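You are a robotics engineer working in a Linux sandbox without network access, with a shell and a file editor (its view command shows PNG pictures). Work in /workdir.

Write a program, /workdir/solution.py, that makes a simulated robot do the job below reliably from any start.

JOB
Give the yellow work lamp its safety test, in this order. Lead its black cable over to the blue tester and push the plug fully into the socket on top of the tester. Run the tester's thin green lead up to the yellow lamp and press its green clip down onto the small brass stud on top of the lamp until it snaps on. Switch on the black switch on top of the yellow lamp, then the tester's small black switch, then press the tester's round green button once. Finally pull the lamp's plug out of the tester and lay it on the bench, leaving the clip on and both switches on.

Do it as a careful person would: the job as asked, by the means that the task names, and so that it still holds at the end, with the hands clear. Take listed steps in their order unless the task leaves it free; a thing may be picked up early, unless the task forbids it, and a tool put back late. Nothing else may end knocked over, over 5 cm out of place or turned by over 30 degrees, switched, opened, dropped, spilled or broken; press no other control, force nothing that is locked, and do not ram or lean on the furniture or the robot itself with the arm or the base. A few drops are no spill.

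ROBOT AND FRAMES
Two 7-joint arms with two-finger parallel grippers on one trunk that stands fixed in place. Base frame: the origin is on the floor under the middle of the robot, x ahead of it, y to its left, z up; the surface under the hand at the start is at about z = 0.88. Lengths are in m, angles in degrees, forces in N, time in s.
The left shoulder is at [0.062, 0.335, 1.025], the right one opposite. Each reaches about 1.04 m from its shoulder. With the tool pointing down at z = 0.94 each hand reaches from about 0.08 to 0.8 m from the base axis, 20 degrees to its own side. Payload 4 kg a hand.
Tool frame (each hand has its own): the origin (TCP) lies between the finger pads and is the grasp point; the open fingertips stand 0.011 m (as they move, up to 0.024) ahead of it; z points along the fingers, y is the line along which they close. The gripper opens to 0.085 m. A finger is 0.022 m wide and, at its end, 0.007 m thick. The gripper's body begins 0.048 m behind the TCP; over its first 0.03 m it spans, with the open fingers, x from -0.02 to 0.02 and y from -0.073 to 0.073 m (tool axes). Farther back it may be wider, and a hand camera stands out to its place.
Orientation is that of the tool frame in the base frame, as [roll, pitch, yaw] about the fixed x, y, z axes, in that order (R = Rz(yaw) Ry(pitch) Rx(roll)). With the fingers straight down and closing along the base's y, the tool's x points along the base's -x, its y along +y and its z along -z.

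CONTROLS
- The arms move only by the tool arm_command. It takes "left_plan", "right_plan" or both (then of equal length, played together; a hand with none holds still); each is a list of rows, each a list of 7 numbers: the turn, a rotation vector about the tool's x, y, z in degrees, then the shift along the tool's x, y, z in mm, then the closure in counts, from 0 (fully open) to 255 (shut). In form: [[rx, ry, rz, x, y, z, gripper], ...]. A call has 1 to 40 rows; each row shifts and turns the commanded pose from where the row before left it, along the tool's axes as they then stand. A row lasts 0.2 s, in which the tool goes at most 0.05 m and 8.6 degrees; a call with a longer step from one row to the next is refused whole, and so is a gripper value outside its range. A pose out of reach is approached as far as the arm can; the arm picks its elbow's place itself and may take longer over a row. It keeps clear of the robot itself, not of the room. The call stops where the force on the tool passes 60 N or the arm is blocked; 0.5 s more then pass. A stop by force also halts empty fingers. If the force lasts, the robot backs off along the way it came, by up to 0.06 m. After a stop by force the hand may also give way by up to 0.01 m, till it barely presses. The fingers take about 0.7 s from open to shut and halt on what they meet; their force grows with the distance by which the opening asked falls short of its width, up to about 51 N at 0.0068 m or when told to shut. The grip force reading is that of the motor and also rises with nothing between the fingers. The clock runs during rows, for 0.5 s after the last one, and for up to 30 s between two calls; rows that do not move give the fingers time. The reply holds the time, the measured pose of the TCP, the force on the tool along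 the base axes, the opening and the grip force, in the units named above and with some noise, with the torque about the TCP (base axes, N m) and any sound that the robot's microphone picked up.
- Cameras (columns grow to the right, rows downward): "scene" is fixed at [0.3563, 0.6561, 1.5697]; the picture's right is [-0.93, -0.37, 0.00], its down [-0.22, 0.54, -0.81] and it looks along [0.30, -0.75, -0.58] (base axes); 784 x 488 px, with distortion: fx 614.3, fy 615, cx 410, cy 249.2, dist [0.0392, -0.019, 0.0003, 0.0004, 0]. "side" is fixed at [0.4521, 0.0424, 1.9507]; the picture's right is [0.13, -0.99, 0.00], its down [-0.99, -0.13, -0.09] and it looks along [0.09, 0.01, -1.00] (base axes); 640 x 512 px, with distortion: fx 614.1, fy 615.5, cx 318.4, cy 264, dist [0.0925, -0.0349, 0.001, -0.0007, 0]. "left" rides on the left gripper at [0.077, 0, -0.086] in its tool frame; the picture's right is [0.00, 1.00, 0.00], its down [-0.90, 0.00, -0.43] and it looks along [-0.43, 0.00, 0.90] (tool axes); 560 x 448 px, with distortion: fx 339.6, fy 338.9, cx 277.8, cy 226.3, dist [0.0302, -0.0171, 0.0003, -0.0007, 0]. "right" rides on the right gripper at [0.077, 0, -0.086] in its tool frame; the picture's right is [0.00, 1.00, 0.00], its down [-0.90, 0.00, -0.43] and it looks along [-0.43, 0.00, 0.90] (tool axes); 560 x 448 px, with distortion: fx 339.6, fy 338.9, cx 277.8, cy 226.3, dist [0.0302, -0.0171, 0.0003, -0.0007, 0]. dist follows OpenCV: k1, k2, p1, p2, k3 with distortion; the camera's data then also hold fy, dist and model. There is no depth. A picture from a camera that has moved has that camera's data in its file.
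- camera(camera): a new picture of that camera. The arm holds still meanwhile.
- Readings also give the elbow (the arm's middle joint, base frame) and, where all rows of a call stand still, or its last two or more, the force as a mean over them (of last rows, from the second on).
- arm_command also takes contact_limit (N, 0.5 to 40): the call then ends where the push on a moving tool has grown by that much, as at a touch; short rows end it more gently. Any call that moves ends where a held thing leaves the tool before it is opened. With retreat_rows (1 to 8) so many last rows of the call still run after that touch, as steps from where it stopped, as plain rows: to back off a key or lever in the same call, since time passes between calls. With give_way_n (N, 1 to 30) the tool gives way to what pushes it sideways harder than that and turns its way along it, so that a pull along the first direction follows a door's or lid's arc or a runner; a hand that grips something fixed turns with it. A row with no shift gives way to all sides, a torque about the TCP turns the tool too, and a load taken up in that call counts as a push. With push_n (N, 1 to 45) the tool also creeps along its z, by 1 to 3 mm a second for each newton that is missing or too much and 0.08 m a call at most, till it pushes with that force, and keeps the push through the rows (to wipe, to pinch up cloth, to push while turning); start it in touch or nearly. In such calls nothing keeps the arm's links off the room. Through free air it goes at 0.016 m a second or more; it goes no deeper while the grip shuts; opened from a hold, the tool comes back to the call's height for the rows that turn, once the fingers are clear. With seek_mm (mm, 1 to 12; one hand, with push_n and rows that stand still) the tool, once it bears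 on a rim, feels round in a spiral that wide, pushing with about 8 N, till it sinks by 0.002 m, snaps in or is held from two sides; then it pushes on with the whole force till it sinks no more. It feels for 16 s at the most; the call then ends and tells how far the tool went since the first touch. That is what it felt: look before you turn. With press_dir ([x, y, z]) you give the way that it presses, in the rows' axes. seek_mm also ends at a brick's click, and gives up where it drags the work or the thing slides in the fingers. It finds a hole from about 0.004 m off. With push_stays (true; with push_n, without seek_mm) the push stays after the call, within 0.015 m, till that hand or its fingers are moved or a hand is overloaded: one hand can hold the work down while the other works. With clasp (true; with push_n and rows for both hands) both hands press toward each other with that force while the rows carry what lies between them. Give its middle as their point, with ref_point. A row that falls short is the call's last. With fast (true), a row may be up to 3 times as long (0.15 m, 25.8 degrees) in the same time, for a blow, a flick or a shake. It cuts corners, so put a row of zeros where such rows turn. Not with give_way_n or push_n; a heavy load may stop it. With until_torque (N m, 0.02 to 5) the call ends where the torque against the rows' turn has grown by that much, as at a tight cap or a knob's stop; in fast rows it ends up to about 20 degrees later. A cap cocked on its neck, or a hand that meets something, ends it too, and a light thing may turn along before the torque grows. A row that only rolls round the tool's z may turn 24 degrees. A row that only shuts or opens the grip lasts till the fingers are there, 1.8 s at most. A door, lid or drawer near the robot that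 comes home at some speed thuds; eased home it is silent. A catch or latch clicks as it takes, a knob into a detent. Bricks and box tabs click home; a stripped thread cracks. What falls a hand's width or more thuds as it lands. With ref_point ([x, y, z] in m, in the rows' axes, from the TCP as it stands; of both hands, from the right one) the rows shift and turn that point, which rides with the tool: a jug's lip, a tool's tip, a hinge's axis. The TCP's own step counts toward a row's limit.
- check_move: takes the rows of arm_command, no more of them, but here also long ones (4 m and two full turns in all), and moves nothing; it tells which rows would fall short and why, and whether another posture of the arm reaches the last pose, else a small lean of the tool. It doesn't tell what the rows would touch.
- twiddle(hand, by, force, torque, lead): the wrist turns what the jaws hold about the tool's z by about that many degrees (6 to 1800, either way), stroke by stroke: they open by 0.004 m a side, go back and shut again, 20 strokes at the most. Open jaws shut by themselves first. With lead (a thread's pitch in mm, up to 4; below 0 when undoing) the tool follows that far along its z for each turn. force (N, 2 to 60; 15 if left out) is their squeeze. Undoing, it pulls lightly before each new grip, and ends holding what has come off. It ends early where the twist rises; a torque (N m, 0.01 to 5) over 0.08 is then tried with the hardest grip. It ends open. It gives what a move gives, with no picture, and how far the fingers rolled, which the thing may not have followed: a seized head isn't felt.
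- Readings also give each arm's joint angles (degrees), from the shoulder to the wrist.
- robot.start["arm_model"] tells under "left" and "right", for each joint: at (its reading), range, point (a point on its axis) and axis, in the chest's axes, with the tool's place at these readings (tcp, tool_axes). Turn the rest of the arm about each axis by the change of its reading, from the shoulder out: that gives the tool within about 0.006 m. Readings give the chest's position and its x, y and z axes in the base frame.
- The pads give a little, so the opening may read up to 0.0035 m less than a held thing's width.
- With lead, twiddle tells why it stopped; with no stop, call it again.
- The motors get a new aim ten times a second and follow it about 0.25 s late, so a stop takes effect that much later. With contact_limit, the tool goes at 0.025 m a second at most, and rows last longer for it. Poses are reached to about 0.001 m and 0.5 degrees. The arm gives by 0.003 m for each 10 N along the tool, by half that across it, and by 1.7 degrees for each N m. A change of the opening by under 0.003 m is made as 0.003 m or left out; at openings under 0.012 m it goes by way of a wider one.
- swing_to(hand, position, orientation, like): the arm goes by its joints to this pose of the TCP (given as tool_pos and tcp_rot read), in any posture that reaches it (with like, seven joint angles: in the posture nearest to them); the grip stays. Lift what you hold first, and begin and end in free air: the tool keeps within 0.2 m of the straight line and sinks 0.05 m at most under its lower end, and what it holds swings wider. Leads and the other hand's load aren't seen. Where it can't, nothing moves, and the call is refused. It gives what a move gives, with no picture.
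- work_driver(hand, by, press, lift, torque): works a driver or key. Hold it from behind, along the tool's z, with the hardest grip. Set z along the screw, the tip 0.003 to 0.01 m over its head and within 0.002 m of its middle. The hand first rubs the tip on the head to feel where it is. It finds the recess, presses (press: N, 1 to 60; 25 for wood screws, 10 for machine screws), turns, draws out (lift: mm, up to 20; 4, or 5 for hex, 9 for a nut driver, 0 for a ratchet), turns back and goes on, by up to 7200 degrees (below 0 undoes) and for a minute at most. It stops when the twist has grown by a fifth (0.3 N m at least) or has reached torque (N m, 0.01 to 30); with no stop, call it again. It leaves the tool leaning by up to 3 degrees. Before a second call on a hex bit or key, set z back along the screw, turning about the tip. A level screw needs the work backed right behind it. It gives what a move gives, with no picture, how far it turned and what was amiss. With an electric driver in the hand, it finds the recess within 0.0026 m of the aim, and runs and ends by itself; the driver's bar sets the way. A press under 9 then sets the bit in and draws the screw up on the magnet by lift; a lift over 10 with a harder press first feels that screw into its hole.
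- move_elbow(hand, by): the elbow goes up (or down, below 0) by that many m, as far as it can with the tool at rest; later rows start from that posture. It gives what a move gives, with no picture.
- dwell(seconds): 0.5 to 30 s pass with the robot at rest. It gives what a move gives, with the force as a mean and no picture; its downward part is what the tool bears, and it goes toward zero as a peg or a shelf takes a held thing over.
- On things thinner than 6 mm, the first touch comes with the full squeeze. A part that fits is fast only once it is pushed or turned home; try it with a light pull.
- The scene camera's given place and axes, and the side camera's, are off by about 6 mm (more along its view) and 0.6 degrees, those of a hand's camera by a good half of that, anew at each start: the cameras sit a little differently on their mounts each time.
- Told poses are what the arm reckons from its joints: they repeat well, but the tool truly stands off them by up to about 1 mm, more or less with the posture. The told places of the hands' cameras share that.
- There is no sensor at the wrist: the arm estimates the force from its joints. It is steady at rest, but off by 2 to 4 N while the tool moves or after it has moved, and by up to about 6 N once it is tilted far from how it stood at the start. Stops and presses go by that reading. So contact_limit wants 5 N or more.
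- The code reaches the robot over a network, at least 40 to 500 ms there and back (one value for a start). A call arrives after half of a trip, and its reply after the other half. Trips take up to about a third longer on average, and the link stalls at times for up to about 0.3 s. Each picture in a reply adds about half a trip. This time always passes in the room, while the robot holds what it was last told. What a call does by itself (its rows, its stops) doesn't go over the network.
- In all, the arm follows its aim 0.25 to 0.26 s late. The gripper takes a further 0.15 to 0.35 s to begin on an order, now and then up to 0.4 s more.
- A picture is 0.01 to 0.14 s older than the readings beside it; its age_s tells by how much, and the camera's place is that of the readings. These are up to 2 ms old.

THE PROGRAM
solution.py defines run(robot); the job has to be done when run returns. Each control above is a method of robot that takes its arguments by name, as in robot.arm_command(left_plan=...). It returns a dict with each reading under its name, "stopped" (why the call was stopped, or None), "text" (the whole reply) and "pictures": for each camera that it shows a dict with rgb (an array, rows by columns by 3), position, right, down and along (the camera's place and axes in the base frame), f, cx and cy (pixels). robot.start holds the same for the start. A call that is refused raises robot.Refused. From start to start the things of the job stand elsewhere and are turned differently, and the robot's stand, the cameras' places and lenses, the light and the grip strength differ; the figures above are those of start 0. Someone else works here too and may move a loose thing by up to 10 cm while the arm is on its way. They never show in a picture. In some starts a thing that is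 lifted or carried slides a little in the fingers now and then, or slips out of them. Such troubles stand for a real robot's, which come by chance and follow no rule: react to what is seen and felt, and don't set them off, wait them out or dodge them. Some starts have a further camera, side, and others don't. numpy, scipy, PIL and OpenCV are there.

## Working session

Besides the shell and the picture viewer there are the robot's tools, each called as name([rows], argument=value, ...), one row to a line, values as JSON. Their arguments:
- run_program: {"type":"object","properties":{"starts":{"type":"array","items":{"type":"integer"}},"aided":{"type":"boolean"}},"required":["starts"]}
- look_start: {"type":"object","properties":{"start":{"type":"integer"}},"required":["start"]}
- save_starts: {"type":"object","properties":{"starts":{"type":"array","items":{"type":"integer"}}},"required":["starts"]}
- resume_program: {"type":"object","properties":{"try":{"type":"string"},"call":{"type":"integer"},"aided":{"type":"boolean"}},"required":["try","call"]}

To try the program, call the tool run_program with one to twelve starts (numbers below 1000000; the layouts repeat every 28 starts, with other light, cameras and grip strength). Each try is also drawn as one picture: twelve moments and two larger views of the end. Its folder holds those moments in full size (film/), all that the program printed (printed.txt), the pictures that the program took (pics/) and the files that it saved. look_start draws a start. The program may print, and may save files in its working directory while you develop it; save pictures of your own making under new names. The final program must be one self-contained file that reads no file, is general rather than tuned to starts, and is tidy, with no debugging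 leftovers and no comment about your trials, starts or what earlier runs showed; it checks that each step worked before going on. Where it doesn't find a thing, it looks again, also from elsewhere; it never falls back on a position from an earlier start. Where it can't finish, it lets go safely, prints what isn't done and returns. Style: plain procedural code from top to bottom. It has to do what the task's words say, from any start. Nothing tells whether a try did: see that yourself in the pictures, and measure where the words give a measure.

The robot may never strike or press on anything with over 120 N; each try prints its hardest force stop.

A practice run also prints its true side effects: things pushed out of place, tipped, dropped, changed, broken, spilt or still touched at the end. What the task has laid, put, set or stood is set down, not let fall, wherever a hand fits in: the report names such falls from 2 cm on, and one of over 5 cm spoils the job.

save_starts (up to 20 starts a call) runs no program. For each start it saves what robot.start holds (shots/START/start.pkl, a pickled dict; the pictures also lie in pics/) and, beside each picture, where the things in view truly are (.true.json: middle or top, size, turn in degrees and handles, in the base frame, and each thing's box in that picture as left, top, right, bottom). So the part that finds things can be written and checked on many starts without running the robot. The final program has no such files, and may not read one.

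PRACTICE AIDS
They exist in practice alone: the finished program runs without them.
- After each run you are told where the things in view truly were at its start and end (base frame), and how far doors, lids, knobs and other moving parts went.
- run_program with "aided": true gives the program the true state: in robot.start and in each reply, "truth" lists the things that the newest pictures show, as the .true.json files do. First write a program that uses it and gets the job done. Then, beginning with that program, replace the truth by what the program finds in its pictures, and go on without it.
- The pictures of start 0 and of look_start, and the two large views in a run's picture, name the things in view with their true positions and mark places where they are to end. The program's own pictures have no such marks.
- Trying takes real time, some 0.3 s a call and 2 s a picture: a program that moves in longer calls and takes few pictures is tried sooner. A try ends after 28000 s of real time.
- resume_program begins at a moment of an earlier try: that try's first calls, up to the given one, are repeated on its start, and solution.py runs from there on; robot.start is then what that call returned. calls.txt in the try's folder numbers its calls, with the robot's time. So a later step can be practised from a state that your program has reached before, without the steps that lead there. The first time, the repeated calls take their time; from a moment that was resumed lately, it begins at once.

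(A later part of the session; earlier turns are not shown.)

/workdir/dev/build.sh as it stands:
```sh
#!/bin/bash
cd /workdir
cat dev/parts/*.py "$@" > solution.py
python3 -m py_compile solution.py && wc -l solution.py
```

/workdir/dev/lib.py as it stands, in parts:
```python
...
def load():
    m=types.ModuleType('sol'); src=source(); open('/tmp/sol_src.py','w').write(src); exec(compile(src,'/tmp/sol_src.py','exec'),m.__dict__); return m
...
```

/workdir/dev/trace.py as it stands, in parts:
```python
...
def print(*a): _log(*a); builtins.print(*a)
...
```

```bash
cd /workdir; cat dev/trace.py | head -90; cat dev/story.py | head -40; ls dev; ls runs | grep -E "start(15|43|71|127|155|183|379|351|8|36|64|120|344)$"
```

```text
# ---- development tracing
import warnings; warnings.simplefilter("ignore")
import pickle, time as _time, builtins, traceback
_LINES = []
def _log(*a): _LINES.append(" ".join(map(str, a)))
def print(*a): _log(*a); builtins.print(*a)
LOG = {"views": [], "depth": 0}
def _short(x):
    if isinstance(x, np.ndarray) and x.shape == (4, 4):
        return f"[{np.round(x[:3, 3] * 1000, 1).tolist()} {np.round(Rotation.from_matrix(x[:3, :3]).as_euler('xyz', degrees=True), 1).tolist()}]"
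    if isinstance(x, np.ndarray): return str(np.round(x, 3).tolist()) if x.size < 7 else f"arr{x.shape}"
    if isinstance(x, dict): return f"v{x.get('id')}" if 'rgb' in x else 'dict'
    if isinstance(x, (list, tuple)): return "(" + ",".join(_short(y) for y in x[:3]) + (f"..{len(x)})" if len(x) > 3 else ")")
    if isinstance(x, float): return f"{x:.3f}"
    return 'fn' if callable(x) else str(x)
def _say(*a): _log(f"{known['reading']['time_s']:6.1f}", "  " * LOG["depth"], *a)
def _wrap(name, enter=True):
    f = globals()[name]
    def g(*a, **k):
        if enter: _say(name, *[_short(x) for x in a]); LOG["depth"] += 1
        t = _time.process_time()
        try: r = f(*a, **k)
        finally:
            if enter: LOG["depth"] -= 1
        if not (name == 'fit' and LOG.get('quiet')):
            _say(name, *([] if enter else [_short(x) for x in a if not (isinstance(x, tuple) and len(x) in (3, 6))][:3]), "->", _short(r), *([f"cpu {_time.process_time() - t:.1f}"] if _time.process_time() - t > 0.5 else []))
        return r
    globals()[name] = g
_pose_in = pose_in
def pose_in(*a):
    LOG['quiet'] = True
    try: return _pose_in(*a)
    finally: LOG['quiet'] = False
for _n in "nudge spread_cable bring_in_low check_hold swing_elbow_in close_on still_set pull_plug map_cable survey find_tester find_lamp find_loose check_lamp take_hold lay_down insert_plug push_plug_home snap_clip push_lever look_at_switch turn_lever lead_round_lamp switch_on run_test press_on_plug put_away unplug".split(): _wrap(_n)
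for _n in "best_find fit pose_in likely_places plan_carry best_goal switch_is_on socket_is_filled clip_is_on stud_evidence cable_near travel".split(): _wrap(_n, False)
_mw = measure_winding
def measure_winding(views):
    _mw(views); _say('WINDING', round(known['winding']))
_move = move
def move(hand, *poses, **k):
    q = joints(hand)[None]; a = arm_chain(hand, q)[0][0]
    if len(poses) == 3 and 'contact_limit' not in k:
        for p in poses:
            for g in between(a, p, np.arange(1, 16) / 15): q = step_joints(hand, q, g[None], 3)
            a = p
    r = _move(hand, *poses, **k)
    if len(poses) == 3 and 'contact_limit' not in k:
        e = np.linalg.norm(arm_chain(hand, q)[1][0, 3] - arm_chain(hand, joints(hand)[None])[1][0, 3])
        if e > 0.03: _say('ELBOW OFF', round(e, 3), 'predicted', np.round(q[0]).astype(int).tolist())
    return r
_display = display
def display(hand):
    d = _display(hand); _say('display', round(float(d @ LOG.get('d', d)), 2)); LOG['d'] = d; return d
class _Spy:
    def __init__(self, robot): self.r = robot; self.Refused = robot.Refused; self.start = robot.start; self.n = 0
    def __getattr__(self, name):
        def call(**k):
            self.n += 1
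            r = getattr(self.r, name)(**k)
            if name == 'camera':
                LOG['truth'] = r.get('truth', []); return r
            hs = [h for h in HANDS if h + '_plan' in k or k.get('hand') == h] or ['left']; h = hs[0]
            extra = [l[:60] for l in r['text'].split('\n') if l and not l.startswith(('left_', 'right_', 'left joints', 'right joints', 'chest', 'time_s', 'stops so'))]
            _log(f"{r['time_s']:6.1f}", "  " * LOG["depth"], f"#{self.n}", name[:5], ''.join(x[0].upper() for x in hs), len(k.get(h + '_plan', [])), {a: b for a, b in k.items() if a in ('push_n', 'seek_mm', 'contact_limit')} or '',
                  np.round(np.array(r[h + '_tool_pos']) * 1000, 1).tolist(), r[h + '_tcp_rot'], 'q', np.round(r[h + '_joint angles']).astype(int).tolist(), 'F', r[h + '_wrist_force'], 'w', r[h + '_width'], extra or '')
            return r
        return call
_take_picture = take_picture
def take_picture(camera):
    v = _take_picture(camera); v['id'] = known['robot'].n; v['truth'] = LOG.get('truth'); LOG['views'].append(v)
    ts = [f"{t['name'].split()[-1]} {t['centre']} y{t.get('yaw')} t{t.get('tilt')}" for t in v['truth'] or [] if t['name'] in ('yellow task lamp plug', 'green earth clip', 'yellow task lamp')]
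    _say(f"#{v['id']} pic", camera, *(ts if LOG['depth'] != 1 or 'tester' in known else []))
    return v
_run = run
def run(robot):
    try: _run(_Spy(robot))
    finally:
        open('trace.txt', 'w').write("\n".join(_LINES) + "\n")
        keep = lambda v: {k: x for k, x in v.items() if k not in ('black', 'yellow', 'green', 'blue', 'red', 'rgb')}
        pickle.dump({'views': [keep(v) for v in LOG['views']], 'known': {k: x for k, x in known.items() if k not in ('robot', 'survey', 'reading')}}, open('views.pkl', 'wb'))
import sys,re
for d in sys.argv[1:]:
    try: T=open(d+'/trace.txt').read().split('\n')
    except: continue
    out=[]
    for i,l in enumerate(T):
        m=re.search(r'close_on (\w+) (\w+) (\[\[.*?\]\]) ([\d.]+)',l)
        if m: out.append(f"| {float(l.split()[0]):.0f} {m[2]} {m[1][0]}{m[4][3:]}")
        if 'close_on -> False' in l: out.append('miss')
        if 'take_hold -> None' in l and '-> ()' in T[i-1]: out.append('NOPLAN')
        m=re.search(r"'push_n': (\d+)(.*?)\}",l)
        if m and m[1]!='2': out.append(('s' if 'seek' in m[2] else '')+m[1]+('*' if 'snap' in l else ''))
        if 'held thing' in l: out.append('SLIP')
        if 'blocked' in l: out.append('BLK')
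        if 'force on the tool pa' in l: out.append('FORCE')
        if re.search(r'\d +(lay_down|press_on_plug|unplug|switch_on|run_test)( [^-]|$)',l): out.append(re.search(r'[a-z_]+',l)[0][:8])
        if l.startswith('Not done'): out.append('NOT DONE'); break
    print(d[5:],'L%d'%(int(d.split('start')[1])%28),T[-2].split()[0] if T[-2][:1]==' ' else '',' '.join(out))
aimerr.py
base.py
build.sh
cf.py
clipsum.py
dbg.py
ed.py
fake.py
feval.py
fset.py
geo.py
grips.py
k1.py
k2.py
lg.sh
lib.py
mkres.py
mkres2.py
model0.py
mont.py
mv.py
off.py
parts
parts_013
parts_016
parts_017
parts_029
parts_031
parts_033
parts_035
parts_036
parts_037
parts_043
pm.py
pushes.py
res.sh
rv.py
sec.sh
story.py
summ.py
swstat.py
t1.py
t2.py
t3.py
t_ik.py
trace.py
w1.py
w2.py
w3.py
w4.py
w5.py
wf.py
x_base.py
x_collect.py
x_drop.py
x_exp.py
x_film.py
x_mech.py
x_plug.py
x_pull.py
x_push.py
x_state.py
x_sw.py
x_tog.py
012_start15
013_start15
013_start8
016_start15
016_start8
028_start43
029_start71
031_start64
035_start120
035_start127
036_start155
037_start183
038_start344
044_start379
```

```bash
cd /workdir; cp solution.py dev/solution_044_clean.py; grep -n "lamp" runs/037_start183/trace.txt | cut -c1-200 | head -14; sed -n '/^def find_lamp/,/^def [a-z_]*(.*/p;/^def check_lamp/,/^$/p' dev/parts/60_find.py | head -70; sed -n 300,350p dev/parts/60_find.py; dev/build.sh dev/trace.py
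```

```text
21:  33.3    find_lamp (v5,v6,v8..10)
26:  33.3    find_lamp -> True
34:Done: find the tester and the lamp
40:  44.5    #22 pic left plug [0.796, 0.187, 0.902] y-40.0 t1 lamp [0.718, 0.075, 0.967] y167.0 t0 clip [0.52, 0.07, 0.897] y-90.0 t0
44:  50.5    #25 pic left plug [0.796, 0.187, 0.902] y-40.0 t1 lamp [0.718, 0.075, 0.967] y167.0 t0 clip [0.52, 0.07, 0.897] y-90.0 t0
66:  67.5    #31 pic left plug [0.837, 0.209, 0.902] y-64.0 t0 lamp [0.718, 0.075, 0.967] y167.0 t0 clip [0.52, 0.07, 0.897] y-90.0 t0
69:  69.7    #33 pic left plug [0.837, 0.209, 0.902] y-64.0 t0 lamp [0.718, 0.075, 0.967] y167.0 t0 clip [0.52, 0.07, 0.897] y-90.0 t0
86:  82.0      #36 pic left plug [0.837, 0.209, 0.902] y-64.0 t0 lamp [0.718, 0.075, 0.967] y167.0 t0 clip [0.52, 0.07, 0.897] y-90.0 t0
99:  93.8    lead_round_lamp left [[598.2, -245.3, 988.8] [0.0, 0.1, 89.9]]
100:  93.8    lead_round_lamp -> None
104: 100.1      #43 pic left plug [0.599, -0.135, 0.992] y-90.0 t2 lamp [0.718, 0.075, 0.967] y167.0 t0 clip [0.52, 0.07, 0.897] y-90.0 t0
130: 128.9      #54 pic scene plug [0.763, -0.047, 0.897] y-42.0 t45 lamp [0.718, 0.075, 0.967] y167.0 t0
131: 128.9      #55 pic side plug [0.763, -0.047, 0.897] y-42.0 t45 lamp [0.718, 0.075, 0.967] y167.0 t0
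133: 132.5      #57 pic left plug [0.763, -0.047, 0.897] y-42.0 t45 lamp [0.718, 0.075, 0.967] y167.0 t0 clip [0.52, 0.07, 0.897] y-90.0 t0
def find_lamp(views):
    near = [view for view in views if view["camera"] in HANDS]
    for place in likely_places(views, "yellow", [BENCH_Z + 0.165], (0.116, 0.048)):
        pose, share = fit(near, SHAPES["lamp"], shifted(place, -0.165 * UP), ON_BENCH, (25, 16, 12, 8, 5, 3, 2))
        if share > 0.3:
            sides = (pose, pose @ frame(turn(UP, 180)))
            place_lamp(min(sides, key=lambda side: turn_between(side, known.get("lamp", pose))), near)
            return True
    return False


def look_at(hand, target, distance, wish, load=None, leave_out=(), unseen=()):
def check_lamp(hand, load=None, leave_out=()):
    """Looks at the lamp from above and places it anew, wherever it now stands."""
    for _ in range(3):
        before = known["lamp"]
        view = look_at(hand, placed(before, LAMP_PIVOT), 0.22, from_above, load, leave_out, ("lamp switch", "clip"))
        if view is None:
            return None
        near, far = (fit([view], SHAPES["lamp"], before, ON_BENCH, wide + (8, 5, 3, 2)) for wide in ((), (25, 12)))
        pose, share = far if far[1] > near[1] + 0.04 else near
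        if share > 0.5 and distance_between(pose, before) < 0.02:
            place_lamp(pose, [view])
            return view
        if not find_lamp([view]):
            find_lamp([view] + [take_picture(camera) for camera in known["fixed cameras"] + [other_hand(hand)]])
    return None

        if view is None:
            break
        views = views + [view]
    return views


def follow(views, colour, start, steps):
    """Points a centimetre apart on a cable of this colour, from the two of start on: the best of many smooth courses.

    Where a view shows a broad patch of that colour, or nothing, the cable may or may not run.
    """
    shades, disc = [np.clip(tone(view, colour), 0, 1) for view in views], np.ones((17, 17))
    strands = [cv2.GaussianBlur(shade - 0.55 * cv2.morphologyEx(shade, cv2.MORPH_OPEN, disc), (0, 0), 1.5)
               for shade in shades]
    bends = np.array(list(itertools.product((-0.35, 0, 0.35), repeat=3)))
    courses, scores = np.array([start]), np.zeros(1)
    for _ in range(steps):
        ways = unit(courses[:, -1] - courses[:, -2])[:, None]
        onward = unit(ways + bends + known["random"].normal(0, 0.08, (len(ways), len(bends), 3)))
        ahead, seen = courses[:, -1, None] + 0.01 * onward, []
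        for view, strand in zip(views, strands):
            pixels = project(view, ahead)
            clear = in_picture(view, pixels) & ~hidden(view["pose"][:3, 3], ahead, view["screens"])
            seen.append(np.where(clear, sample(strand, pixels), 0.4))
        height = ahead[..., 2] - BENCH_Z
        unlikely = (angle_between(ways, onward) / 42) ** 2 + 0.5 * onward[..., 2] ** 2 + 6 * height + 2 * (height < 0)
        totals = (scores[:, None] + np.mean(seen, axis=0) + np.min(seen, axis=0) - unlikely).ravel()
        ahead, order = ahead.reshape(-1, 3), np.argsort(-totals)
        best = order[np.sort(np.unique(np.round(ahead[order] / 0.002), axis=0, return_index=True)[1])[:300]]
        courses, scores = np.concatenate([courses[best // len(bends)], ahead[best, None]], axis=1), totals[best]
    return courses[0]


def measure_winding(views):
    """Notes how far the black cable winds round the plug on its way to the lamp, anticlockwise from above."""
    plug = known["plug"]
    course = follow(views, "black", placed(plug, [(0, -0.024, 0.001), (0, -0.034, 0.001)]), 24)
    bearings = bearing(np.vstack([course, known["lamp"][:3, 3]]) - plug[:3, 3])
    known["winding"] = wrapped(np.diff(bearings)).sum()


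def map_cable(hand, name, views):
    """Notes where the cables run near a thing; beside the clip, a third view tells that more exactly."""
    middle = known[name][:3, 3]
    if name == "clip":
        known["lead"] = follow(views, "green", placed(known[name], [(0, -0.01, -0.0103), (0, -0.02, -0.0103)]), 5)
    else:
        measure_winding(views)
    known["cable"] = cable_near(views, middle)
    if name == "clip" and len(views) == 2 and np.sum(np.linalg.norm(known["cable"] - middle, axis=1) < 0.04) > 10:
        across = unit(np.cross(*(view["pose"][:3, 3] - middle for view in views)))
2207 solution.py
```

run_program(starts=[379], aided=true)

```text
start 379: the program ran to its end; ended at 586 s after 275 calls; force stops 0; side effects: none; picture: runs/045_start379/film.png
truly, at the start (base frame, m): yellow task lamp plug middle [0.796, 0.187, 0.902], turned -40.0 degrees; test outlet on top of the appliance tester middle [0.6, -0.245, 0.958], turned 90.0 degrees; yellow task lamp middle [0.718, 0.075, 0.967], turned 167.0 degrees; yellow task lamp switch middle [0.719, 0.08, 1.06], turned to -0.0 degrees (shut 0.0, open 60.0); appliance tester power switch middle [0.565, -0.085, 0.95], turned to -0.0 degrees (shut 0.0, open 60.0); appliance tester test button middle [0.57, -0.14, 0.944], slid to -0.0 (shut 0.0, open 0.004); earth test lead middle [0.459, -0.084, 0.883]; white flex offcut middle [0.382, -0.025, 0.883]; green earth clip middle [0.52, 0.07, 0.897], turned -90.0 degrees; voltage pen switch middle [0.417, -0.383, 0.908], turned to -0.0 degrees (shut 0.0, open 60.0); red task lamp switch middle [0.645, 0.38, 1.06], turned to -0.0 degrees (shut 0.0, open 60.0)
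truly, at the end (base frame, m): yellow task lamp plug middle [0.817, -0.131, 0.902], turned 100.0 degrees; test outlet on top of the appliance tester middle [0.6, -0.245, 0.958], turned 90.0 degrees; yellow task lamp middle [0.714, 0.044, 0.967], turned -167.0 degrees; yellow task lamp switch middle [0.715, 0.039, 1.06], turned to 60.0 degrees (shut 0.0, open 60.0); appliance tester power switch middle [0.575, -0.085, 0.95], turned to 60.0 degrees (shut 0.0, open 60.0); appliance tester test button middle [0.57, -0.14, 0.944], slid to -0.0 (shut 0.0, open 0.004); red task lamp switch middle [0.645, 0.38, 1.06], turned to -0.0 degrees (shut 0.0, open 60.0); voltage pen switch middle [0.417, -0.383, 0.908], turned to -0.0 degrees (shut 0.0, open 60.0); red task lamp middle [0.65, 0.38, 0.967], turned -90.0 degrees; voltage pen middle [0.407, -0.435, 0.891], turned 170.0 degrees; ceiling rose middle [0.76, 0.36, 1.467], turned -89.0 degrees; cross screwdriver middle [0.753, -0.3, 1.465], turned -92.0 degrees; ceiling rose middle [0.76, 0.26, 1.467], turned -89.0 degrees; box of cable clips middle [0.747, -0.492, 1.472], turned -92.0 degrees; ceiling rose middle [0.76, 0.16, 1.467], turned -88.0 degrees; box of cable clips middle [0.747, -0.585, 1.472], turned -89.0 degrees
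truly, parts that move: yellow task lamp switch turns from 0 (shut) to 60 (open) degrees: -0 at the start, -0 to 60 on the way, 60 at the end; appliance tester power switch turns from 0 (shut) to 60 (open) degrees: -0 at the start, -0 to 60 on the way, 60 at the end; appliance tester test button slides from 0 (shut) to 4 (open) mm: -0 at the start, -0 to 3.6 on the way, -0 at the end; voltage pen switch turns from 0 (shut) to 60 (open) degrees: -0 at the start, -0 to -0 on the way, -0 at the end; red task lamp switch turns from 0 (shut) to 60 (open) degrees: -0 at the start, -0 to -0 on the way, -0 at the end; electrician bench first drawer slides from 0 (shut) to 340 (open) mm: 0 at the start, 0 to 0 on the way, 0 at the end; electrician bench second drawer slides from 0 (shut) to 340 (open) mm: 0 at the start, 0 to 0 on the way, 0 at the end
Done: find the tester and the lamp
Done: plug the lamp into the tester
Done: snap the clip onto the stud
Done: switch the lamp on
Done: switch the tester on
Done: press the test button
Done: unplug the lamp and lay the plug on the bench
Done: see that the clip and both switches are still on
```

```bash
cd /workdir; cp dev/solution_044_clean.py solution.py; python3 dev/story.py runs/045*; grep -v " fit \|pose_in\|likely_pl" runs/045_start379/trace.txt | awk '$1>33 && $1<260' | grep -v "pic right$\|pic left$" | cut -c1-190 | grep -n "take_hold\|close_on\|lead_round\|travel\|best_goal\|lay_down\|bring_in\|WINDING\|pic scene\|held thing\|insert_plug\|plan_carry" | head -70
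```

```text
045_start379 L15 585.6 | 53 plug l10 lay_down | 149 plug l40 s15 25 45 BLK press_on 25 45* | 273 clip l22 SLIP lay_down | 342 clip l22 SLIP lay_down | 419 clip l22 18 30* switch_o switch_o run_test unplug | 526 plug r36 lay_down
2:  39.2    travel left [[756.6, 190.0, 1048.8] [180.0, -20.0, 0.0]] None -> True
6:  42.9    travel left [[712.1, 190.0, 1025.6] [180.0, -40.0, 0.0]] None -> True
11:  42.9      WINDING 5
15:  42.9  take_hold plug (([[598.8, -244.8, 988.9] [0.0, 0.0, 89.9]],0),([[598.8, -244.8, 988.9] [-0.0, -0.0, -90.1]],4))
16:  42.9    plan_carry plug (([[598.8, -244.8, 988.9] [0.0, 0.0, 89.9]],0),([[598.8, -244.8, 988.9] [-0.0, -0.0, -90.1]],4)) -> ((left,[[-9.0, -35.0, 16.5] [150.0, 0.0, 90.0]],0.010),(left,[[-
19:  52.6    travel left [[749.0, 185.5, 978.1] [150.3, 2.9, 50.2]] -> True
20:  52.6    close_on left plug [[-9.0, -35.0, 16.5] [150.0, 0.0, 90.0]] 0.010
24:  58.3    close_on -> True
25:  58.3  take_hold -> left cpu 3.4
26:  58.3  insert_plug left
28:  60.2    lead_round_lamp left [[598.8, -244.8, 988.9] [0.0, 0.0, 89.9]]
29:  60.2    lead_round_lamp -> None
30:  60.2  insert_plug -> False
32:  60.2    lay_down left plug (([[598.8, -244.8, 988.9] [0.0, 0.0, 89.9]],0),([[598.8, -244.8, 988.9] [-0.0, -0.0, -90.1]],4))
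33:  60.2      best_goal left plug (([[439.0, -134.6, 897.5] [0.0, -90.0, 0.0]],11.727),([[439.0, -134.6, 897.5] [45.0, -90.0, 0.0]],10.942),([[439.0, -134.6, 897.5] [90.0, -90.0, 0.0]],9.803).
36:  70.8      travel left [[420.7, -43.5, 947.3] [150.0, -0.0, -45.0]] [[0.035, -0.003, 0.022, 0.028]] -> True
41:  78.6      travel left [[448.2, -16.7, 1039.1] [150.2, 0.1, -45.0]] -> True
42:  78.6    lay_down -> None cpu 3.5
45:  82.6      travel left [[420.0, 360.0, 1270.0] [180.0, -35.0, 0.0]] -> True cpu 0.5
47:  85.7      #37 pic scene plug [0.465, 0.02, 0.905] y-117.0 t90 lamp [0.718, 0.075, 0.967] y167.0 t0
71: 108.0    travel right [[396.8, -74.0, 1050.2] [180.0, -20.0, 0.0]] None -> True cpu 0.5
76: 112.9    travel right [[348.0, -20.8, 1010.0] [180.0, -50.0, -30.0]] None -> True
83: 121.9    travel right [[420.0, -360.0, 1270.0] [180.0, -35.0, 0.0]] -> True cpu 0.5
87: 129.9    travel left [[413.1, 23.2, 1041.9] [180.0, -20.0, 0.0]] None -> True cpu 0.6
91: 133.2    travel left [[364.3, -30.0, 1001.7] [180.0, -50.0, 30.0]] None -> True
96: 133.2      WINDING 131
100: 133.2  take_hold plug (([[598.8, -244.8, 988.9] [0.0, 0.0, 89.9]],0),([[598.8, -244.8, 988.9] [-0.0, -0.0, -90.1]],4))
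101: 133.2    plan_carry plug (([[598.8, -244.8, 988.9] [0.0, 0.0, 89.9]],0),([[598.8, -244.8, 988.9] [-0.0, -0.0, -90.1]],4)) -> ((left,[[25.3, -0.0, 14.6] [180.0, -60.0, 180.0]],0.040),(left,[
104: 149.3    travel left [[405.5, 13.6, 968.0] [149.3, 26.7, 137.8]] -> True
105: 149.3    close_on left plug [[25.3, -0.0, 14.6] [180.0, -60.0, 180.0]] 0.040
113: 158.0    close_on -> True
114: 158.0  take_hold -> left cpu 5.2
115: 158.0  insert_plug left
116: 158.0    best_goal left plug (([[598.8, -244.8, 988.9] [0.0, 0.0, 89.9]],0),([[598.8, -244.8, 988.9] [-0.0, -0.0, -90.1]],4),([[439.0, -134.6, 897.5] [0.0, -90.0, 0.0]],36.727)..194) -> [[5
118: 162.5    lead_round_lamp left [[598.8, -244.8, 988.9] [0.0, 0.0, 89.9]]
119: 162.5    lead_round_lamp -> None
120: 162.5    bring_in_low left [[598.8, -244.8, 988.9] [0.0, 0.0, 89.9]]
123: 170.5      travel left [[599.1, -109.5, 1015.3] [180.0, -60.0, -90.1]] [[-0.003, -0.0, 0.031, 0.028]] -> True cpu 0.5
128: 176.4    bring_in_low -> True cpu 0.6
132: 181.2    travel right [[477.3, -210.9, 1147.1] [180.0, -50.0, -15.0]] None -> True
148: 208.6  insert_plug -> True cpu 3.8
151: 208.6  WINDING 67
156: 217.8    travel left [[420.0, 360.0, 1270.0] [180.0, -35.0, 0.0]] -> True cpu 0.8
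159: 222.5    travel right [[600.3, -241.4, 1086.9] [180.0, 0.0, 0.0]] -> True
169: 234.3  WINDING 69
172: 239.1  travel right [[420.0, -360.0, 1270.0] [180.0, -35.0, 0.0]] -> True cpu 0.5
177: 245.7    travel left [[657.9, 74.9, 1154.5] [180.0, -30.0, 0.0]] None -> True cpu 0.6
184: 248.2    travel left [[652.5, 43.8, 1154.5] [180.0, -30.0, 0.0]] None -> True
191: 251.4    travel left [[475.9, 69.7, 1033.8] [180.0, -20.0, 0.0]] None -> True
194: 255.2    travel left [[444.0, -5.6, 993.6] [180.0, -50.0, 45.0]] None -> True
```

```bash
cd /workdir; cat > dev/lampmove.py <<'E'
import sys,re,glob,pickle,numpy as np,ast,collections
# how far the lamp moved in traced runs, from the program's own fits (or truth)
first={}
rows=[]
for d in sorted(glob.glob('runs/03[5-9]_*'))+sys.argv[1:]:
    try: V=pickle.load(open(d+'/views.pkl','rb'))
    except Exception: continue
    s=int(d.split('start')[1]); L=s%28
    t=None
    for f in glob.glob(f'shots/{L}/pics/*.true.json'):
        import json
        J=json.load(open(f)); J=J['things'] if isinstance(J,dict) and 'things' in J else J
        for x in J:
            if isinstance(x,dict) and x.get('name')=='yellow task lamp': t=x
    lamp=V['known'].get('lamp')
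    if t is None or lamp is None: print(d,'?'); continue
    c=np.array(t['centre']); dy=(np.degrees(np.arctan2(lamp[1,0],lamp[0,0]))-t['yaw']+180)%360-180
    rows.append((L,d[5:],np.linalg.norm(lamp[:2,3]-c[:2])*100,dy))
for r in sorted(rows):
    if r[2]>1.2 or abs(r[3])>8: print('L%d %s %.1f cm %.0f deg'%r)
print(len(rows))
E
python3 dev/lampmove.py runs/045_start379
```

```text
L8 035_start120 3.6 cm -38 deg
L8 038_start344 3.6 cm -39 deg
L9 035_start121 3.4 cm -24 deg
L9 038_start345 3.3 cm -24 deg
L11 035_start123 0.2 cm 12 deg
L11 036_start151 0.2 cm 13 deg
L15 035_start127 3.3 cm 26 deg
L15 036_start155 3.9 cm 32 deg
L15 045_start379 3.1 cm 26 deg
L16 035_start128 0.3 cm 13 deg
L16 038_start352 0.1 cm 10 deg
L19 035_start131 5.0 cm 23 deg
L19 039_start355 1.2 cm 8 deg
L19 039_start383 1.1 cm 8 deg
L21 039_start357 2.0 cm -15 deg
61
```

```bash
cd /workdir; python3 - <<'E'
from PIL import Image, ImageDraw
import glob,os
sheet=Image.new('RGB',(1600,900))
for r,run in enumerate(['038_start344','038_start345','045_start379']):
    ps=sorted(glob.glob(f'runs/{run}/pics/*_side.png')) or sorted(glob.glob(f'runs/{run}/pics/*_scene.png'))
    fs=sorted(glob.glob(f'runs/{run}/film/*.png'))
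    sel=[ps[min(1,len(ps)-1)],fs[3],fs[5],fs[6]] if r<2 else [ps[1],ps[2],ps[3],fs[6]]
    for c,p in enumerate(sel):
        im=Image.open(p).convert('RGB').resize((400,300)); ImageDraw.Draw(im).text((4,4),run+' '+os.path.basename(p),fill=(0,255,255))
        sheet.paste(im,(c*400,r*300))
sheet.save('/tmp/a.png')
E
for r in 038_start344 038_start345; do python3 dev/story.py runs/$r; awk '$1>30 && $1<140' runs/$r/trace.txt | grep "lead_round\|travel\|close_on\|bring_in\|WIND" | cut -c1-150 | head -16; done; grep -l "lamp \[" runs/*/trace.txt | tr '\n' ' '
```

```text
038_start344 L8 269.1 | 54 plug l40 25 45* BLK | 130 clip l22 18 30* switch_o switch_o run_test unplug | 223 plug r36 lay_down
  39.6    travel left [[820.6, 142.3, 1039.1] [180.0, -30.0, -15.0]] None -> True cpu 0.7
  44.3    travel left [[779.5, 64.1, 988.6] [180.0, -60.0, 30.0]] None -> True
  44.3      WINDING 68
  54.1    travel left [[828.8, 147.9, 973.3] [158.7, -36.8, 11.5]] -> True
  54.1    close_on left plug [[18.8, -0.0, 22.4] [180.0, -40.0, 180.0]] 0.040
  59.8    close_on -> True
  64.7    lead_round_lamp left [[649.3, -196.9, 988.8] [-0.0, 0.1, 90.0]]
  64.7    lead_round_lamp -> None
  64.7    bring_in_low left [[649.3, -196.9, 988.8] [-0.0, 0.1, 90.0]]
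  71.5      travel left [[649.4, -68.1, 1022.9] [-180.0, -40.1, -90.0]] [[-0.003, -0.0, 0.032, 0.028]] -> True
  77.0    bring_in_low -> True cpu 0.6
  82.1    travel right [[522.8, -195.6, 1146.0] [180.0, -50.0, 0.0]] None -> True cpu 0.6
  96.8  WINDING 103
 100.4  travel right [[420.0, -360.0, 1270.0] [180.0, -35.0, 0.0]] -> True
 104.9    travel left [[539.8, 323.2, 1163.5] [180.0, -20.0, -90.0]] None -> True cpu 0.5
 107.0    travel left [[549.0, 291.9, 1163.7] [180.0, -20.0, -90.0]] None -> True
038_start345 L9 352.9 | 64 plug l36 25 45* BLK | 153 clip l22 miss | 187 clip l22 18 30* switch_o switch_o run_test unplug | 300 plug r36 lay_down
  49.7    travel left [[671.6, 70.0, 1035.8] [180.0, -20.0, 0.0]] None -> True cpu 0.6
  54.0    travel left [[639.7, -5.3, 995.6] [180.0, -50.0, 45.0]] None -> True
  54.0      WINDING 135
  64.5    travel left [[697.9, 67.1, 977.0] [-179.8, -11.5, -8.4]] -> True
  64.5    close_on left plug [[0.0, 10.8, 12.8] [-180.0, -40.0, -90.0]] 0.036
  71.3    close_on -> True
  76.6    lead_round_lamp left [[649.7, -195.5, 988.8] [-0.0, 0.1, 90.0]]
  76.6    lead_round_lamp -> None
  76.6    bring_in_low left [[649.7, -195.5, 988.8] [-0.0, 0.1, 90.0]]
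  79.9      travel left [[638.9, -85.5, 1013.5] [179.9, -40.0, 0.0]] [[-0.003, 0.0, 0.02, 0.028]] -> True
  86.5    bring_in_low -> True
  91.2    travel right [[649.4, -321.4, 1146.5] [180.0, -50.0, 90.0]] None -> True cpu 0.5
 110.0  WINDING 105
 116.5  travel right [[420.0, -360.0, 1270.0] [180.0, -35.0, 0.0]] -> True cpu 0.5
 121.7    travel left [[458.3, 350.2, 1163.6] [180.0, -20.0, 0.0]] None -> True cpu 0.6
 125.0    travel left [[469.0, 319.5, 1163.7] [180.0, -20.0, 0.0]] None -> True
runs/013_start1/trace.txt runs/013_start13/trace.txt runs/013_start15/trace.txt runs/013_start18/trace.txt runs/013_start19/trace.txt runs/013_start20/trace.txt runs/013_start21/trace.txt runs/013_start23/trace.txt runs/013_start26/trace.txt runs/013_start27/trace.txt runs/013_start3/trace.txt runs/013_start8/trace.txt runs/016_start1/trace.txt runs/016_start15/trace.txt runs/016_start19/trace.txt runs/016_start2/trace.txt runs/016_start20/trace.txt runs/016_start3/trace.txt runs/016_start4/trace.txt runs/016_start5/trace.txt runs/016_start6/trace.txt runs/016_start7/trace.txt runs/016_start8/trace.txt runs/016_start9/trace.txt runs/017_start10/trace.txt runs/017_start11/trace.txt runs/017_start12/trace.txt runs/017_start14/trace.txt runs/017_start16/trace.txt runs/017_start19/trace.txt runs/017_start20/trace.txt runs/017_start22/trace.txt runs/017_start24/trace.txt runs/017_start25/trace.txt runs/017_start4/trace.txt runs/017_start7/trace.txt runs/018_start19/trace.txt runs/018_start20/trace.txt runs/018_start4/trace.txt runs/028_start32/trace.txt runs/028_start35/trace.txt runs/028_start38/trace.txt runs/028_start39/trace.txt runs/028_start43/trace.txt runs/028_start44/trace.txt runs/028_start47/trace.txt runs/028_start48/trace.txt runs/029_start56/trace.txt runs/029_start57/trace.txt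 runs/029_start58/trace.txt runs/029_start60/trace.txt runs/029_start63/trace.txt runs/029_start67/trace.txt runs/029_start71/trace.txt runs/029_start72/trace.txt runs/029_start75/trace.txt runs/029_start76/trace.txt runs/030_start63/trace.txt runs/031_start59/trace.txt runs/031_start61/trace.txt runs/031_start62/trace.txt runs/031_start64/trace.txt runs/031_start65/trace.txt runs/031_start66/trace.txt runs/031_start68/trace.txt runs/031_start69/trace.txt runs/031_start70/trace.txt runs/031_start73/trace.txt runs/031_start74/trace.txt runs/031_start91/trace.txt runs/032_start77/trace.txt runs/032_start78/trace.txt runs/032_start79/trace.txt runs/032_start80/trace.txt runs/032_start81/trace.txt runs/032_start82/trace.txt runs/032_start83/trace.txt runs/032_start84/trace.txt runs/032_start85/trace.txt runs/032_start86/trace.txt runs/032_start88/trace.txt runs/032_start98/trace.txt runs/033_start80/trace.txt runs/034_start80/trace.txt runs/037_start171/trace.txt runs/037_start172/trace.txt runs/037_start174/trace.txt runs/037_start179/trace.txt runs/037_start183/trace.txt runs/037_start187/trace.txt runs/037_start188/trace.txt runs/037_start215/trace.txt runs/037_start243/trace.txt runs/037_start271/trace.txt runs/037_start299/trace.txt runs/037_start327/trace.txt runs/045_start379/trace.txt 
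```

View /tmp/a.png

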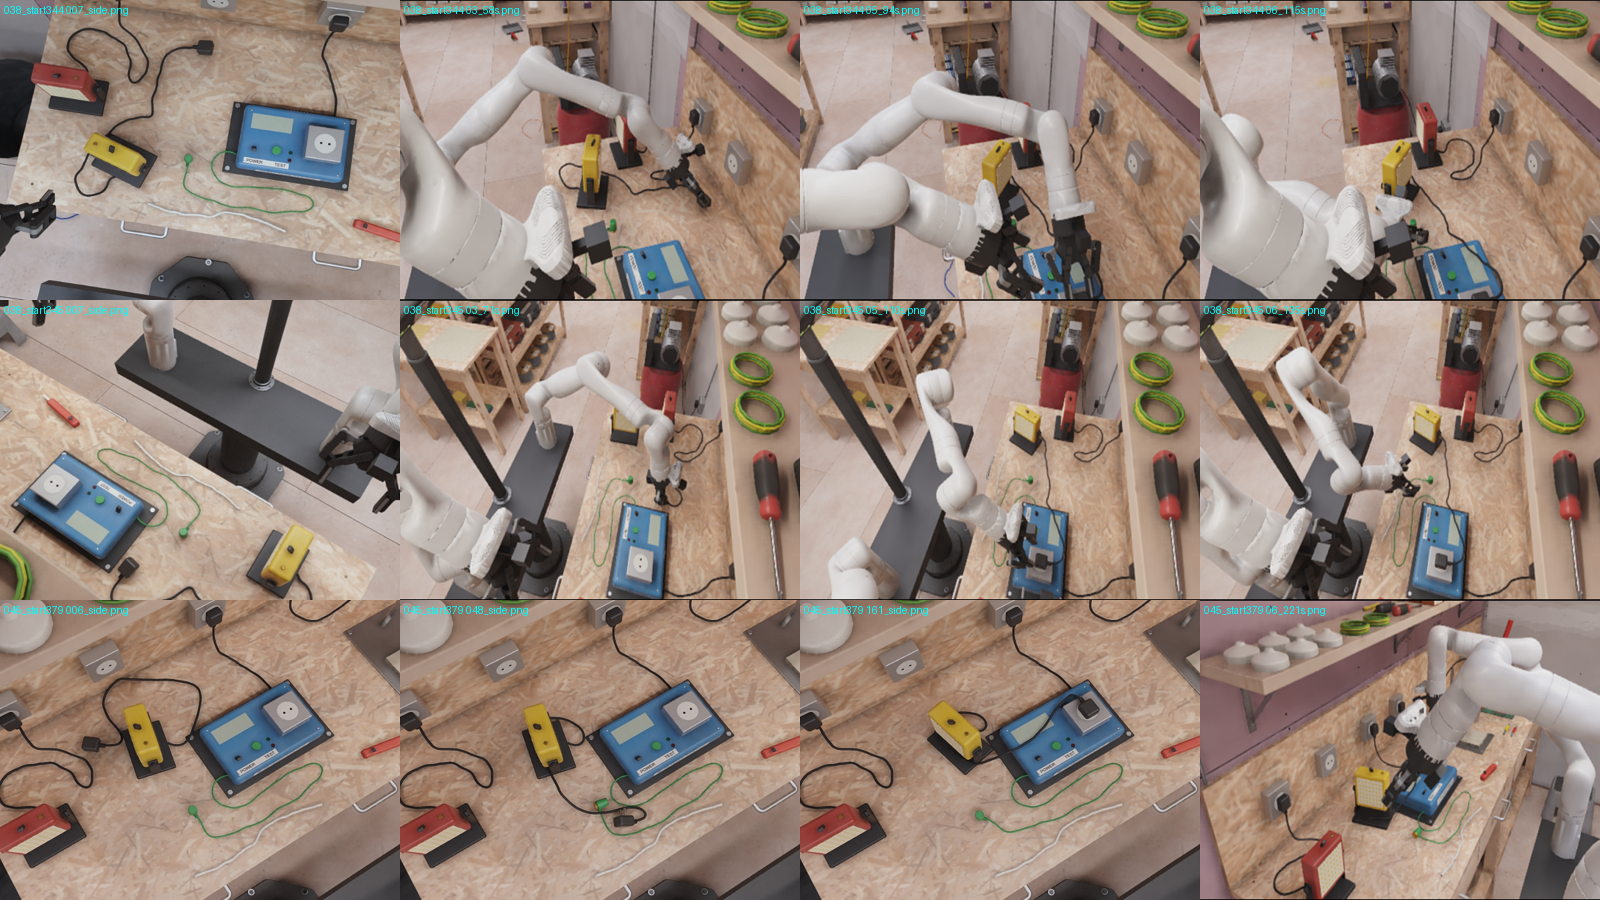

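```bash
cd /workdir; dev/build.sh; cmp solution.py runs/044_start374/solution.py && echo "same as the clean version that was tried"
```

```text
2125 solution.py
same as the clean version that was tried
```

run_program(starts=[393,395,397,400,401,404,408,413,415,416,418,419])

```text
start 393: the program ran to its end; ended at 340 s after 166 calls; force stops 0; side effects: none; picture: runs/046_start393/film.png
truly, at the start (base frame, m): yellow task lamp plug middle [0.926, 0.038, 0.902], turned -175.0 degrees; test outlet on top of the appliance tester middle [0.65, -0.195, 0.958], turned 90.0 degrees; yellow task lamp middle [0.545, 0.397, 0.967], turned 105.0 degrees; yellow task lamp switch middle [0.55, 0.398, 1.06], turned to -0.0 degrees (shut 0.0, open 60.0); appliance tester power switch middle [0.615, -0.035, 0.95], turned to -0.0 degrees (shut 0.0, open 60.0); appliance tester test button middle [0.62, -0.09, 0.944], slid to -0.0 (shut 0.0, open 0.004); voltage pen switch middle [0.467, -0.333, 0.908], turned to -0.0 degrees (shut 0.0, open 60.0); voltage pen middle [0.457, -0.385, 0.891], turned 170.0 degrees; heat gun dial middle [0.555, -0.6, 1.095], turned to 0.0 degrees (shut 0.0, open 120.0); earth test lead middle [0.509, -0.034, 0.883]; electrician bench second drawer middle [0.576, -0.312, 0.762], slid to 0.0 (shut 0.0, open 0.34); white flex offcut middle [0.432, 0.025, 0.883]
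truly, at the end (base frame, m): yellow task lamp plug middle [0.84, -0.083, 0.902], turned 122.0 degrees; test outlet on top of the appliance tester middle [0.65, -0.195, 0.958], turned 90.0 degrees; yellow task lamp middle [0.548, 0.398, 0.967], turned 108.0 degrees; yellow task lamp switch middle [0.543, 0.396, 1.06], turned to 60.0 degrees (shut 0.0, open 60.0); appliance tester power switch middle [0.625, -0.035, 0.95], turned to 60.0 degrees (shut 0.0, open 60.0); appliance tester test button middle [0.62, -0.09, 0.944], slid to -0.0 (shut 0.0, open 0.004); green earth clip middle [0.536, 0.436, 1.071], turned -46.0 degrees; heat gun dial middle [0.555, -0.6, 1.095], turned to 0.0 degrees (shut 0.0, open 120.0); red task lamp switch middle [0.695, 0.43, 1.06], turned to -0.0 degrees (shut 0.0, open 60.0); voltage pen switch middle [0.467, -0.333, 0.908], turned to -0.0 degrees (shut 0.0, open 60.0); voltage pen middle [0.457, -0.385, 0.891], turned 170.0 degrees; earth test lead middle [0.502, 0.174, 0.915]; red task lamp middle [0.7, 0.43, 0.967], turned -90.0 degrees; ceiling rose middle [0.81, 0.41, 1.467], turned -89.0 degrees; ceiling rose middle [0.81, 0.31, 1.467], turned -89.0 degrees; cross screwdriver middle [0.803, -0.25, 1.465], turned -92.0 degrees
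truly, parts that move: yellow task lamp switch turns from 0 (shut) to 60 (open) degrees: -0 at the start, -0 to 60 on the way, 60 at the end; appliance tester power switch turns from 0 (shut) to 60 (open) degrees: -0 at the start, -0 to 60 on the way, 60 at the end; appliance tester test button slides from 0 (shut) to 4 (open) mm: -0 at the start, -0 to 2.7 on the way, -0 at the end; voltage pen switch turns from 0 (shut) to 60 (open) degrees: -0 at the start, -0 to -0 on the way, -0 at the end; heat gun dial turns from 0 (shut) to 120 (open) degrees: 0 at the start, 0 to 0 on the way, 0 at the end; electrician bench second drawer slides from 0 (shut) to 340 (open) mm: 0 at the start, 0 to 0 on the way, 0 at the end; red task lamp switch turns from 0 (shut) to 60 (open) degrees: -0 at the start, -0 to -0 on the way, -0 at the end; electrician bench first drawer slides from 0 (shut) to 340 (open) mm: 0 at the start, 0 to 0 on the way, 0 at the end
Done: find the tester and the lamp
Done: plug the lamp into the tester
Done: snap the clip onto the stud
Done: switch the lamp on
Done: switch the tester on
Done: press the test button
Done: unplug the lamp and lay the plug on the bench
Done: see that the clip and both switches are still on

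start 395: the program ran to its end; ended at 332 s after 142 calls; force stops 0; side effects: none; picture: runs/046_start395/film.png
truly, at the start (base frame, m): yellow task lamp plug middle [0.685, 0.065, 0.902], turned -36.0 degrees; test outlet on top of the appliance tester middle [0.55, -0.195, 0.958], turned 90.0 degrees; yellow task lamp middle [0.598, 0.276, 0.967], turned 106.0 degrees; yellow task lamp switch middle [0.603, 0.277, 1.06], turned to -0.0 degrees (shut 0.0, open 60.0); appliance tester power switch middle [0.515, -0.035, 0.95], turned to -0.0 degrees (shut 0.0, open 60.0); appliance tester test button middle [0.52, -0.09, 0.944], slid to -0.0 (shut 0.0, open 0.004); voltage pen switch middle [0.367, -0.333, 0.908], turned to -0.0 degrees (shut 0.0, open 60.0); voltage pen middle [0.357, -0.385, 0.891], turned 170.0 degrees; electrician bench second drawer middle [0.476, -0.312, 0.762], slid to 0.0 (shut 0.0, open 0.34); earth test lead middle [0.407, -0.034, 0.883]; heat gun lead middle [0.712, -0.528, 1.041]; green earth clip middle [0.459, 0.117, 0.897], turned -94.0 degrees; ceiling rose middle [0.71, 0.21, 1.467], turned -88.0 degrees; white flex offcut middle [0.332, 0.025, 0.883]; yellow task lamp lead middle [0.543, 0.048, 0.926]; hank of earth sleeving middle [0.717, 0.075, 1.461], turned -90.0 degrees
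truly, at the end (base frame, m): yellow task lamp plug middle [0.729, -0.047, 0.902], turned -74.0 degrees; test outlet on top of the appliance tester middle [0.55, -0.195, 0.958], turned 90.0 degrees; yellow task lamp middle [0.601, 0.275, 0.967], turned 108.0 degrees; yellow task lamp switch middle [0.596, 0.274, 1.06], turned to 60.0 degrees (shut 0.0, open 60.0); appliance tester power switch middle [0.525, -0.035, 0.95], turned to 60.0 degrees (shut 0.0, open 60.0); appliance tester test button middle [0.52, -0.09, 0.944], slid to -0.0 (shut 0.0, open 0.004); green earth clip middle [0.588, 0.313, 1.071], turned -48.0 degrees; red task lamp switch middle [0.595, 0.43, 1.06], turned to -0.0 degrees (shut 0.0, open 60.0); heat gun dial middle [0.455, -0.6, 1.095], turned to 0.0 degrees (shut 0.0, open 120.0); ceiling rose middle [0.71, 0.31, 1.467], turned -89.0 degrees; red task lamp middle [0.6, 0.43, 0.967], turned -90.0 degrees; cross screwdriver middle [0.703, -0.25, 1.465], turned -92.0 degrees; voltage pen switch middle [0.367, -0.333, 0.908], turned to -0.0 degrees (shut 0.0, open 60.0); ceiling rose middle [0.71, 0.21, 1.467], turned -88.0 degrees; voltage pen middle [0.357, -0.385, 0.891], turned 170.0 degrees; heat gun lead middle [0.712, -0.528, 1.041]
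truly, parts that move: yellow task lamp switch turns from 0 (shut) to 60 (open) degrees: -0 at the start, -0 to 60 on the way, 60 at the end; appliance tester power switch turns from 0 (shut) to 60 (open) degrees: -0 at the start, -0 to 60 on the way, 60 at the end; appliance tester test button slides from 0 (shut) to 4 (open) mm: -0 at the start, -0 to 3.5 on the way, -0 at the end; voltage pen switch turns from 0 (shut) to 60 (open) degrees: -0 at the start, -0 to -0 on the way, -0 at the end; electrician bench second drawer slides from 0 (shut) to 340 (open) mm: 0 at the start, 0 to 0 on the way, 0 at the end; red task lamp switch turns from 0 (shut) to 60 (open) degrees: -0 at the start, -0 to -0 on the way, -0 at the end; electrician bench first drawer slides from 0 (shut) to 340 (open) mm: 0 at the start, 0 to 0 on the way, 0 at the end; heat gun dial turns from 0 (shut) to 120 (open) degrees: 0 at the start, 0 to 0 on the way, 0 at the end
Done: find the tester and the lamp
Done: plug the lamp into the tester
Done: snap the clip onto the stud
Done: switch the lamp on
Done: switch the tester on
Done: press the test button
Done: unplug the lamp and lay the plug on the bench
Done: see that the clip and both switches are still on

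start 397: the program ran to its end; ended at 271 s after 131 calls; force stops 0; side effects: none; picture: runs/046_start397/film.png
truly, at the start (base frame, m): yellow task lamp plug middle [0.786, -0.051, 0.902], turned -103.0 degrees; test outlet on top of the appliance tester middle [0.55, -0.245, 0.958], turned 90.0 degrees; yellow task lamp middle [0.434, 0.33, 0.967], turned -139.0 degrees; yellow task lamp switch middle [0.431, 0.334, 1.06], turned to -0.0 degrees (shut 0.0, open 60.0); appliance tester power switch middle [0.515, -0.085, 0.95], turned to -0.0 degrees (shut 0.0, open 60.0); appliance tester test button middle [0.52, -0.14, 0.944], slid to -0.0 (shut 0.0, open 0.004); voltage pen switch middle [0.367, -0.383, 0.908], turned to -0.0 degrees (shut 0.0, open 60.0); voltage pen middle [0.357, -0.435, 0.891], turned 170.0 degrees; heat gun dial middle [0.455, -0.65, 1.095], turned to 0.0 degrees (shut 0.0, open 120.0); earth test lead middle [0.409, -0.084, 0.883]; electrician bench second drawer middle [0.476, -0.362, 0.762], slid to 0.0 (shut 0.0, open 0.34); white flex offcut middle [0.332, -0.025, 0.883]; red task lamp switch middle [0.595, 0.38, 1.06], turned to -0.0 degrees (shut 0.0, open 60.0); ceiling rose middle [0.71, 0.16, 1.467], turned -88.0 degrees; green earth clip middle [0.47, 0.07, 0.897], turned -90.0 degrees; ceiling rose middle [0.71, 0.26, 1.467], turned -89.0 degrees
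truly, at the end (base frame, m): yellow task lamp plug middle [0.702, -0.129, 0.9], turned -119.0 degrees; test outlet on top of the appliance tester middle [0.55, -0.245, 0.958], turned 90.0 degrees; yellow task lamp middle [0.433, 0.331, 0.967], turned -138.0 degrees; yellow task lamp switch middle [0.437, 0.327, 1.06], turned to 60.0 degrees (shut 0.0, open 60.0); appliance tester power switch middle [0.525, -0.085, 0.95], turned to 60.0 degrees (shut 0.0, open 60.0); appliance tester test button middle [0.52, -0.14, 0.944], slid to -0.0 (shut 0.0, open 0.004); green earth clip middle [0.403, 0.304, 1.071], turned -29.0 degrees; red task lamp switch middle [0.595, 0.38, 1.06], turned to -0.0 degrees (shut 0.0, open 60.0); heat gun dial middle [0.455, -0.65, 1.095], turned to 0.0 degrees (shut 0.0, open 120.0); ceiling rose middle [0.71, 0.36, 1.467], turned -89.0 degrees; cross screwdriver middle [0.703, -0.3, 1.465], turned -92.0 degrees; red task lamp middle [0.6, 0.38, 0.967], turned -90.0 degrees; ceiling rose middle [0.71, 0.26, 1.467], turned -89.0 degrees; voltage pen switch middle [0.367, -0.383, 0.908], turned to -0.0 degrees (shut 0.0, open 60.0); voltage pen middle [0.357, -0.435, 0.891], turned 170.0 degrees; ceiling rose middle [0.71, 0.16, 1.467], turned -88.0 degrees
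truly, parts that move: yellow task lamp switch turns from 0 (shut) to 60 (open) degrees: -0 at the start, -0 to 60 on the way, 60 at the end; appliance tester power switch turns from 0 (shut) to 60 (open) degrees: -0 at the start, -0 to 60 on the way, 60 at the end; appliance tester test button slides from 0 (shut) to 4 (open) mm: -0 at the start, -0 to 3.2 on the way, -0 at the end; voltage pen switch turns from 0 (shut) to 60 (open) degrees: -0 at the start, -0 to -0 on the way, -0 at the end; heat gun dial turns from 0 (shut) to 120 (open) degrees: 0 at the start, 0 to 0 on the way, 0 at the end; electrician bench second drawer slides from 0 (shut) to 340 (open) mm: 0 at the start, 0 to 0 on the way, 0 at the end; red task lamp switch turns from 0 (shut) to 60 (open) degrees: -0 at the start, -0 to -0 on the way, -0 at the end; electrician bench first drawer slides from 0 (shut) to 340 (open) mm: 0 at the start, 0 to 0 on the way, 0 at the end
Done: find the tester and the lamp
Done: plug the lamp into the tester
Done: snap the clip onto the stud
Done: switch the lamp on
Done: switch the tester on
Done: press the test button
Done: unplug the lamp and lay the plug on the bench
Done: see that the clip and both switches are still on

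start 400: the program ran to its end; ended at 264 s after 135 calls; force stops 0; side effects: none; picture: runs/046_start400/film.png
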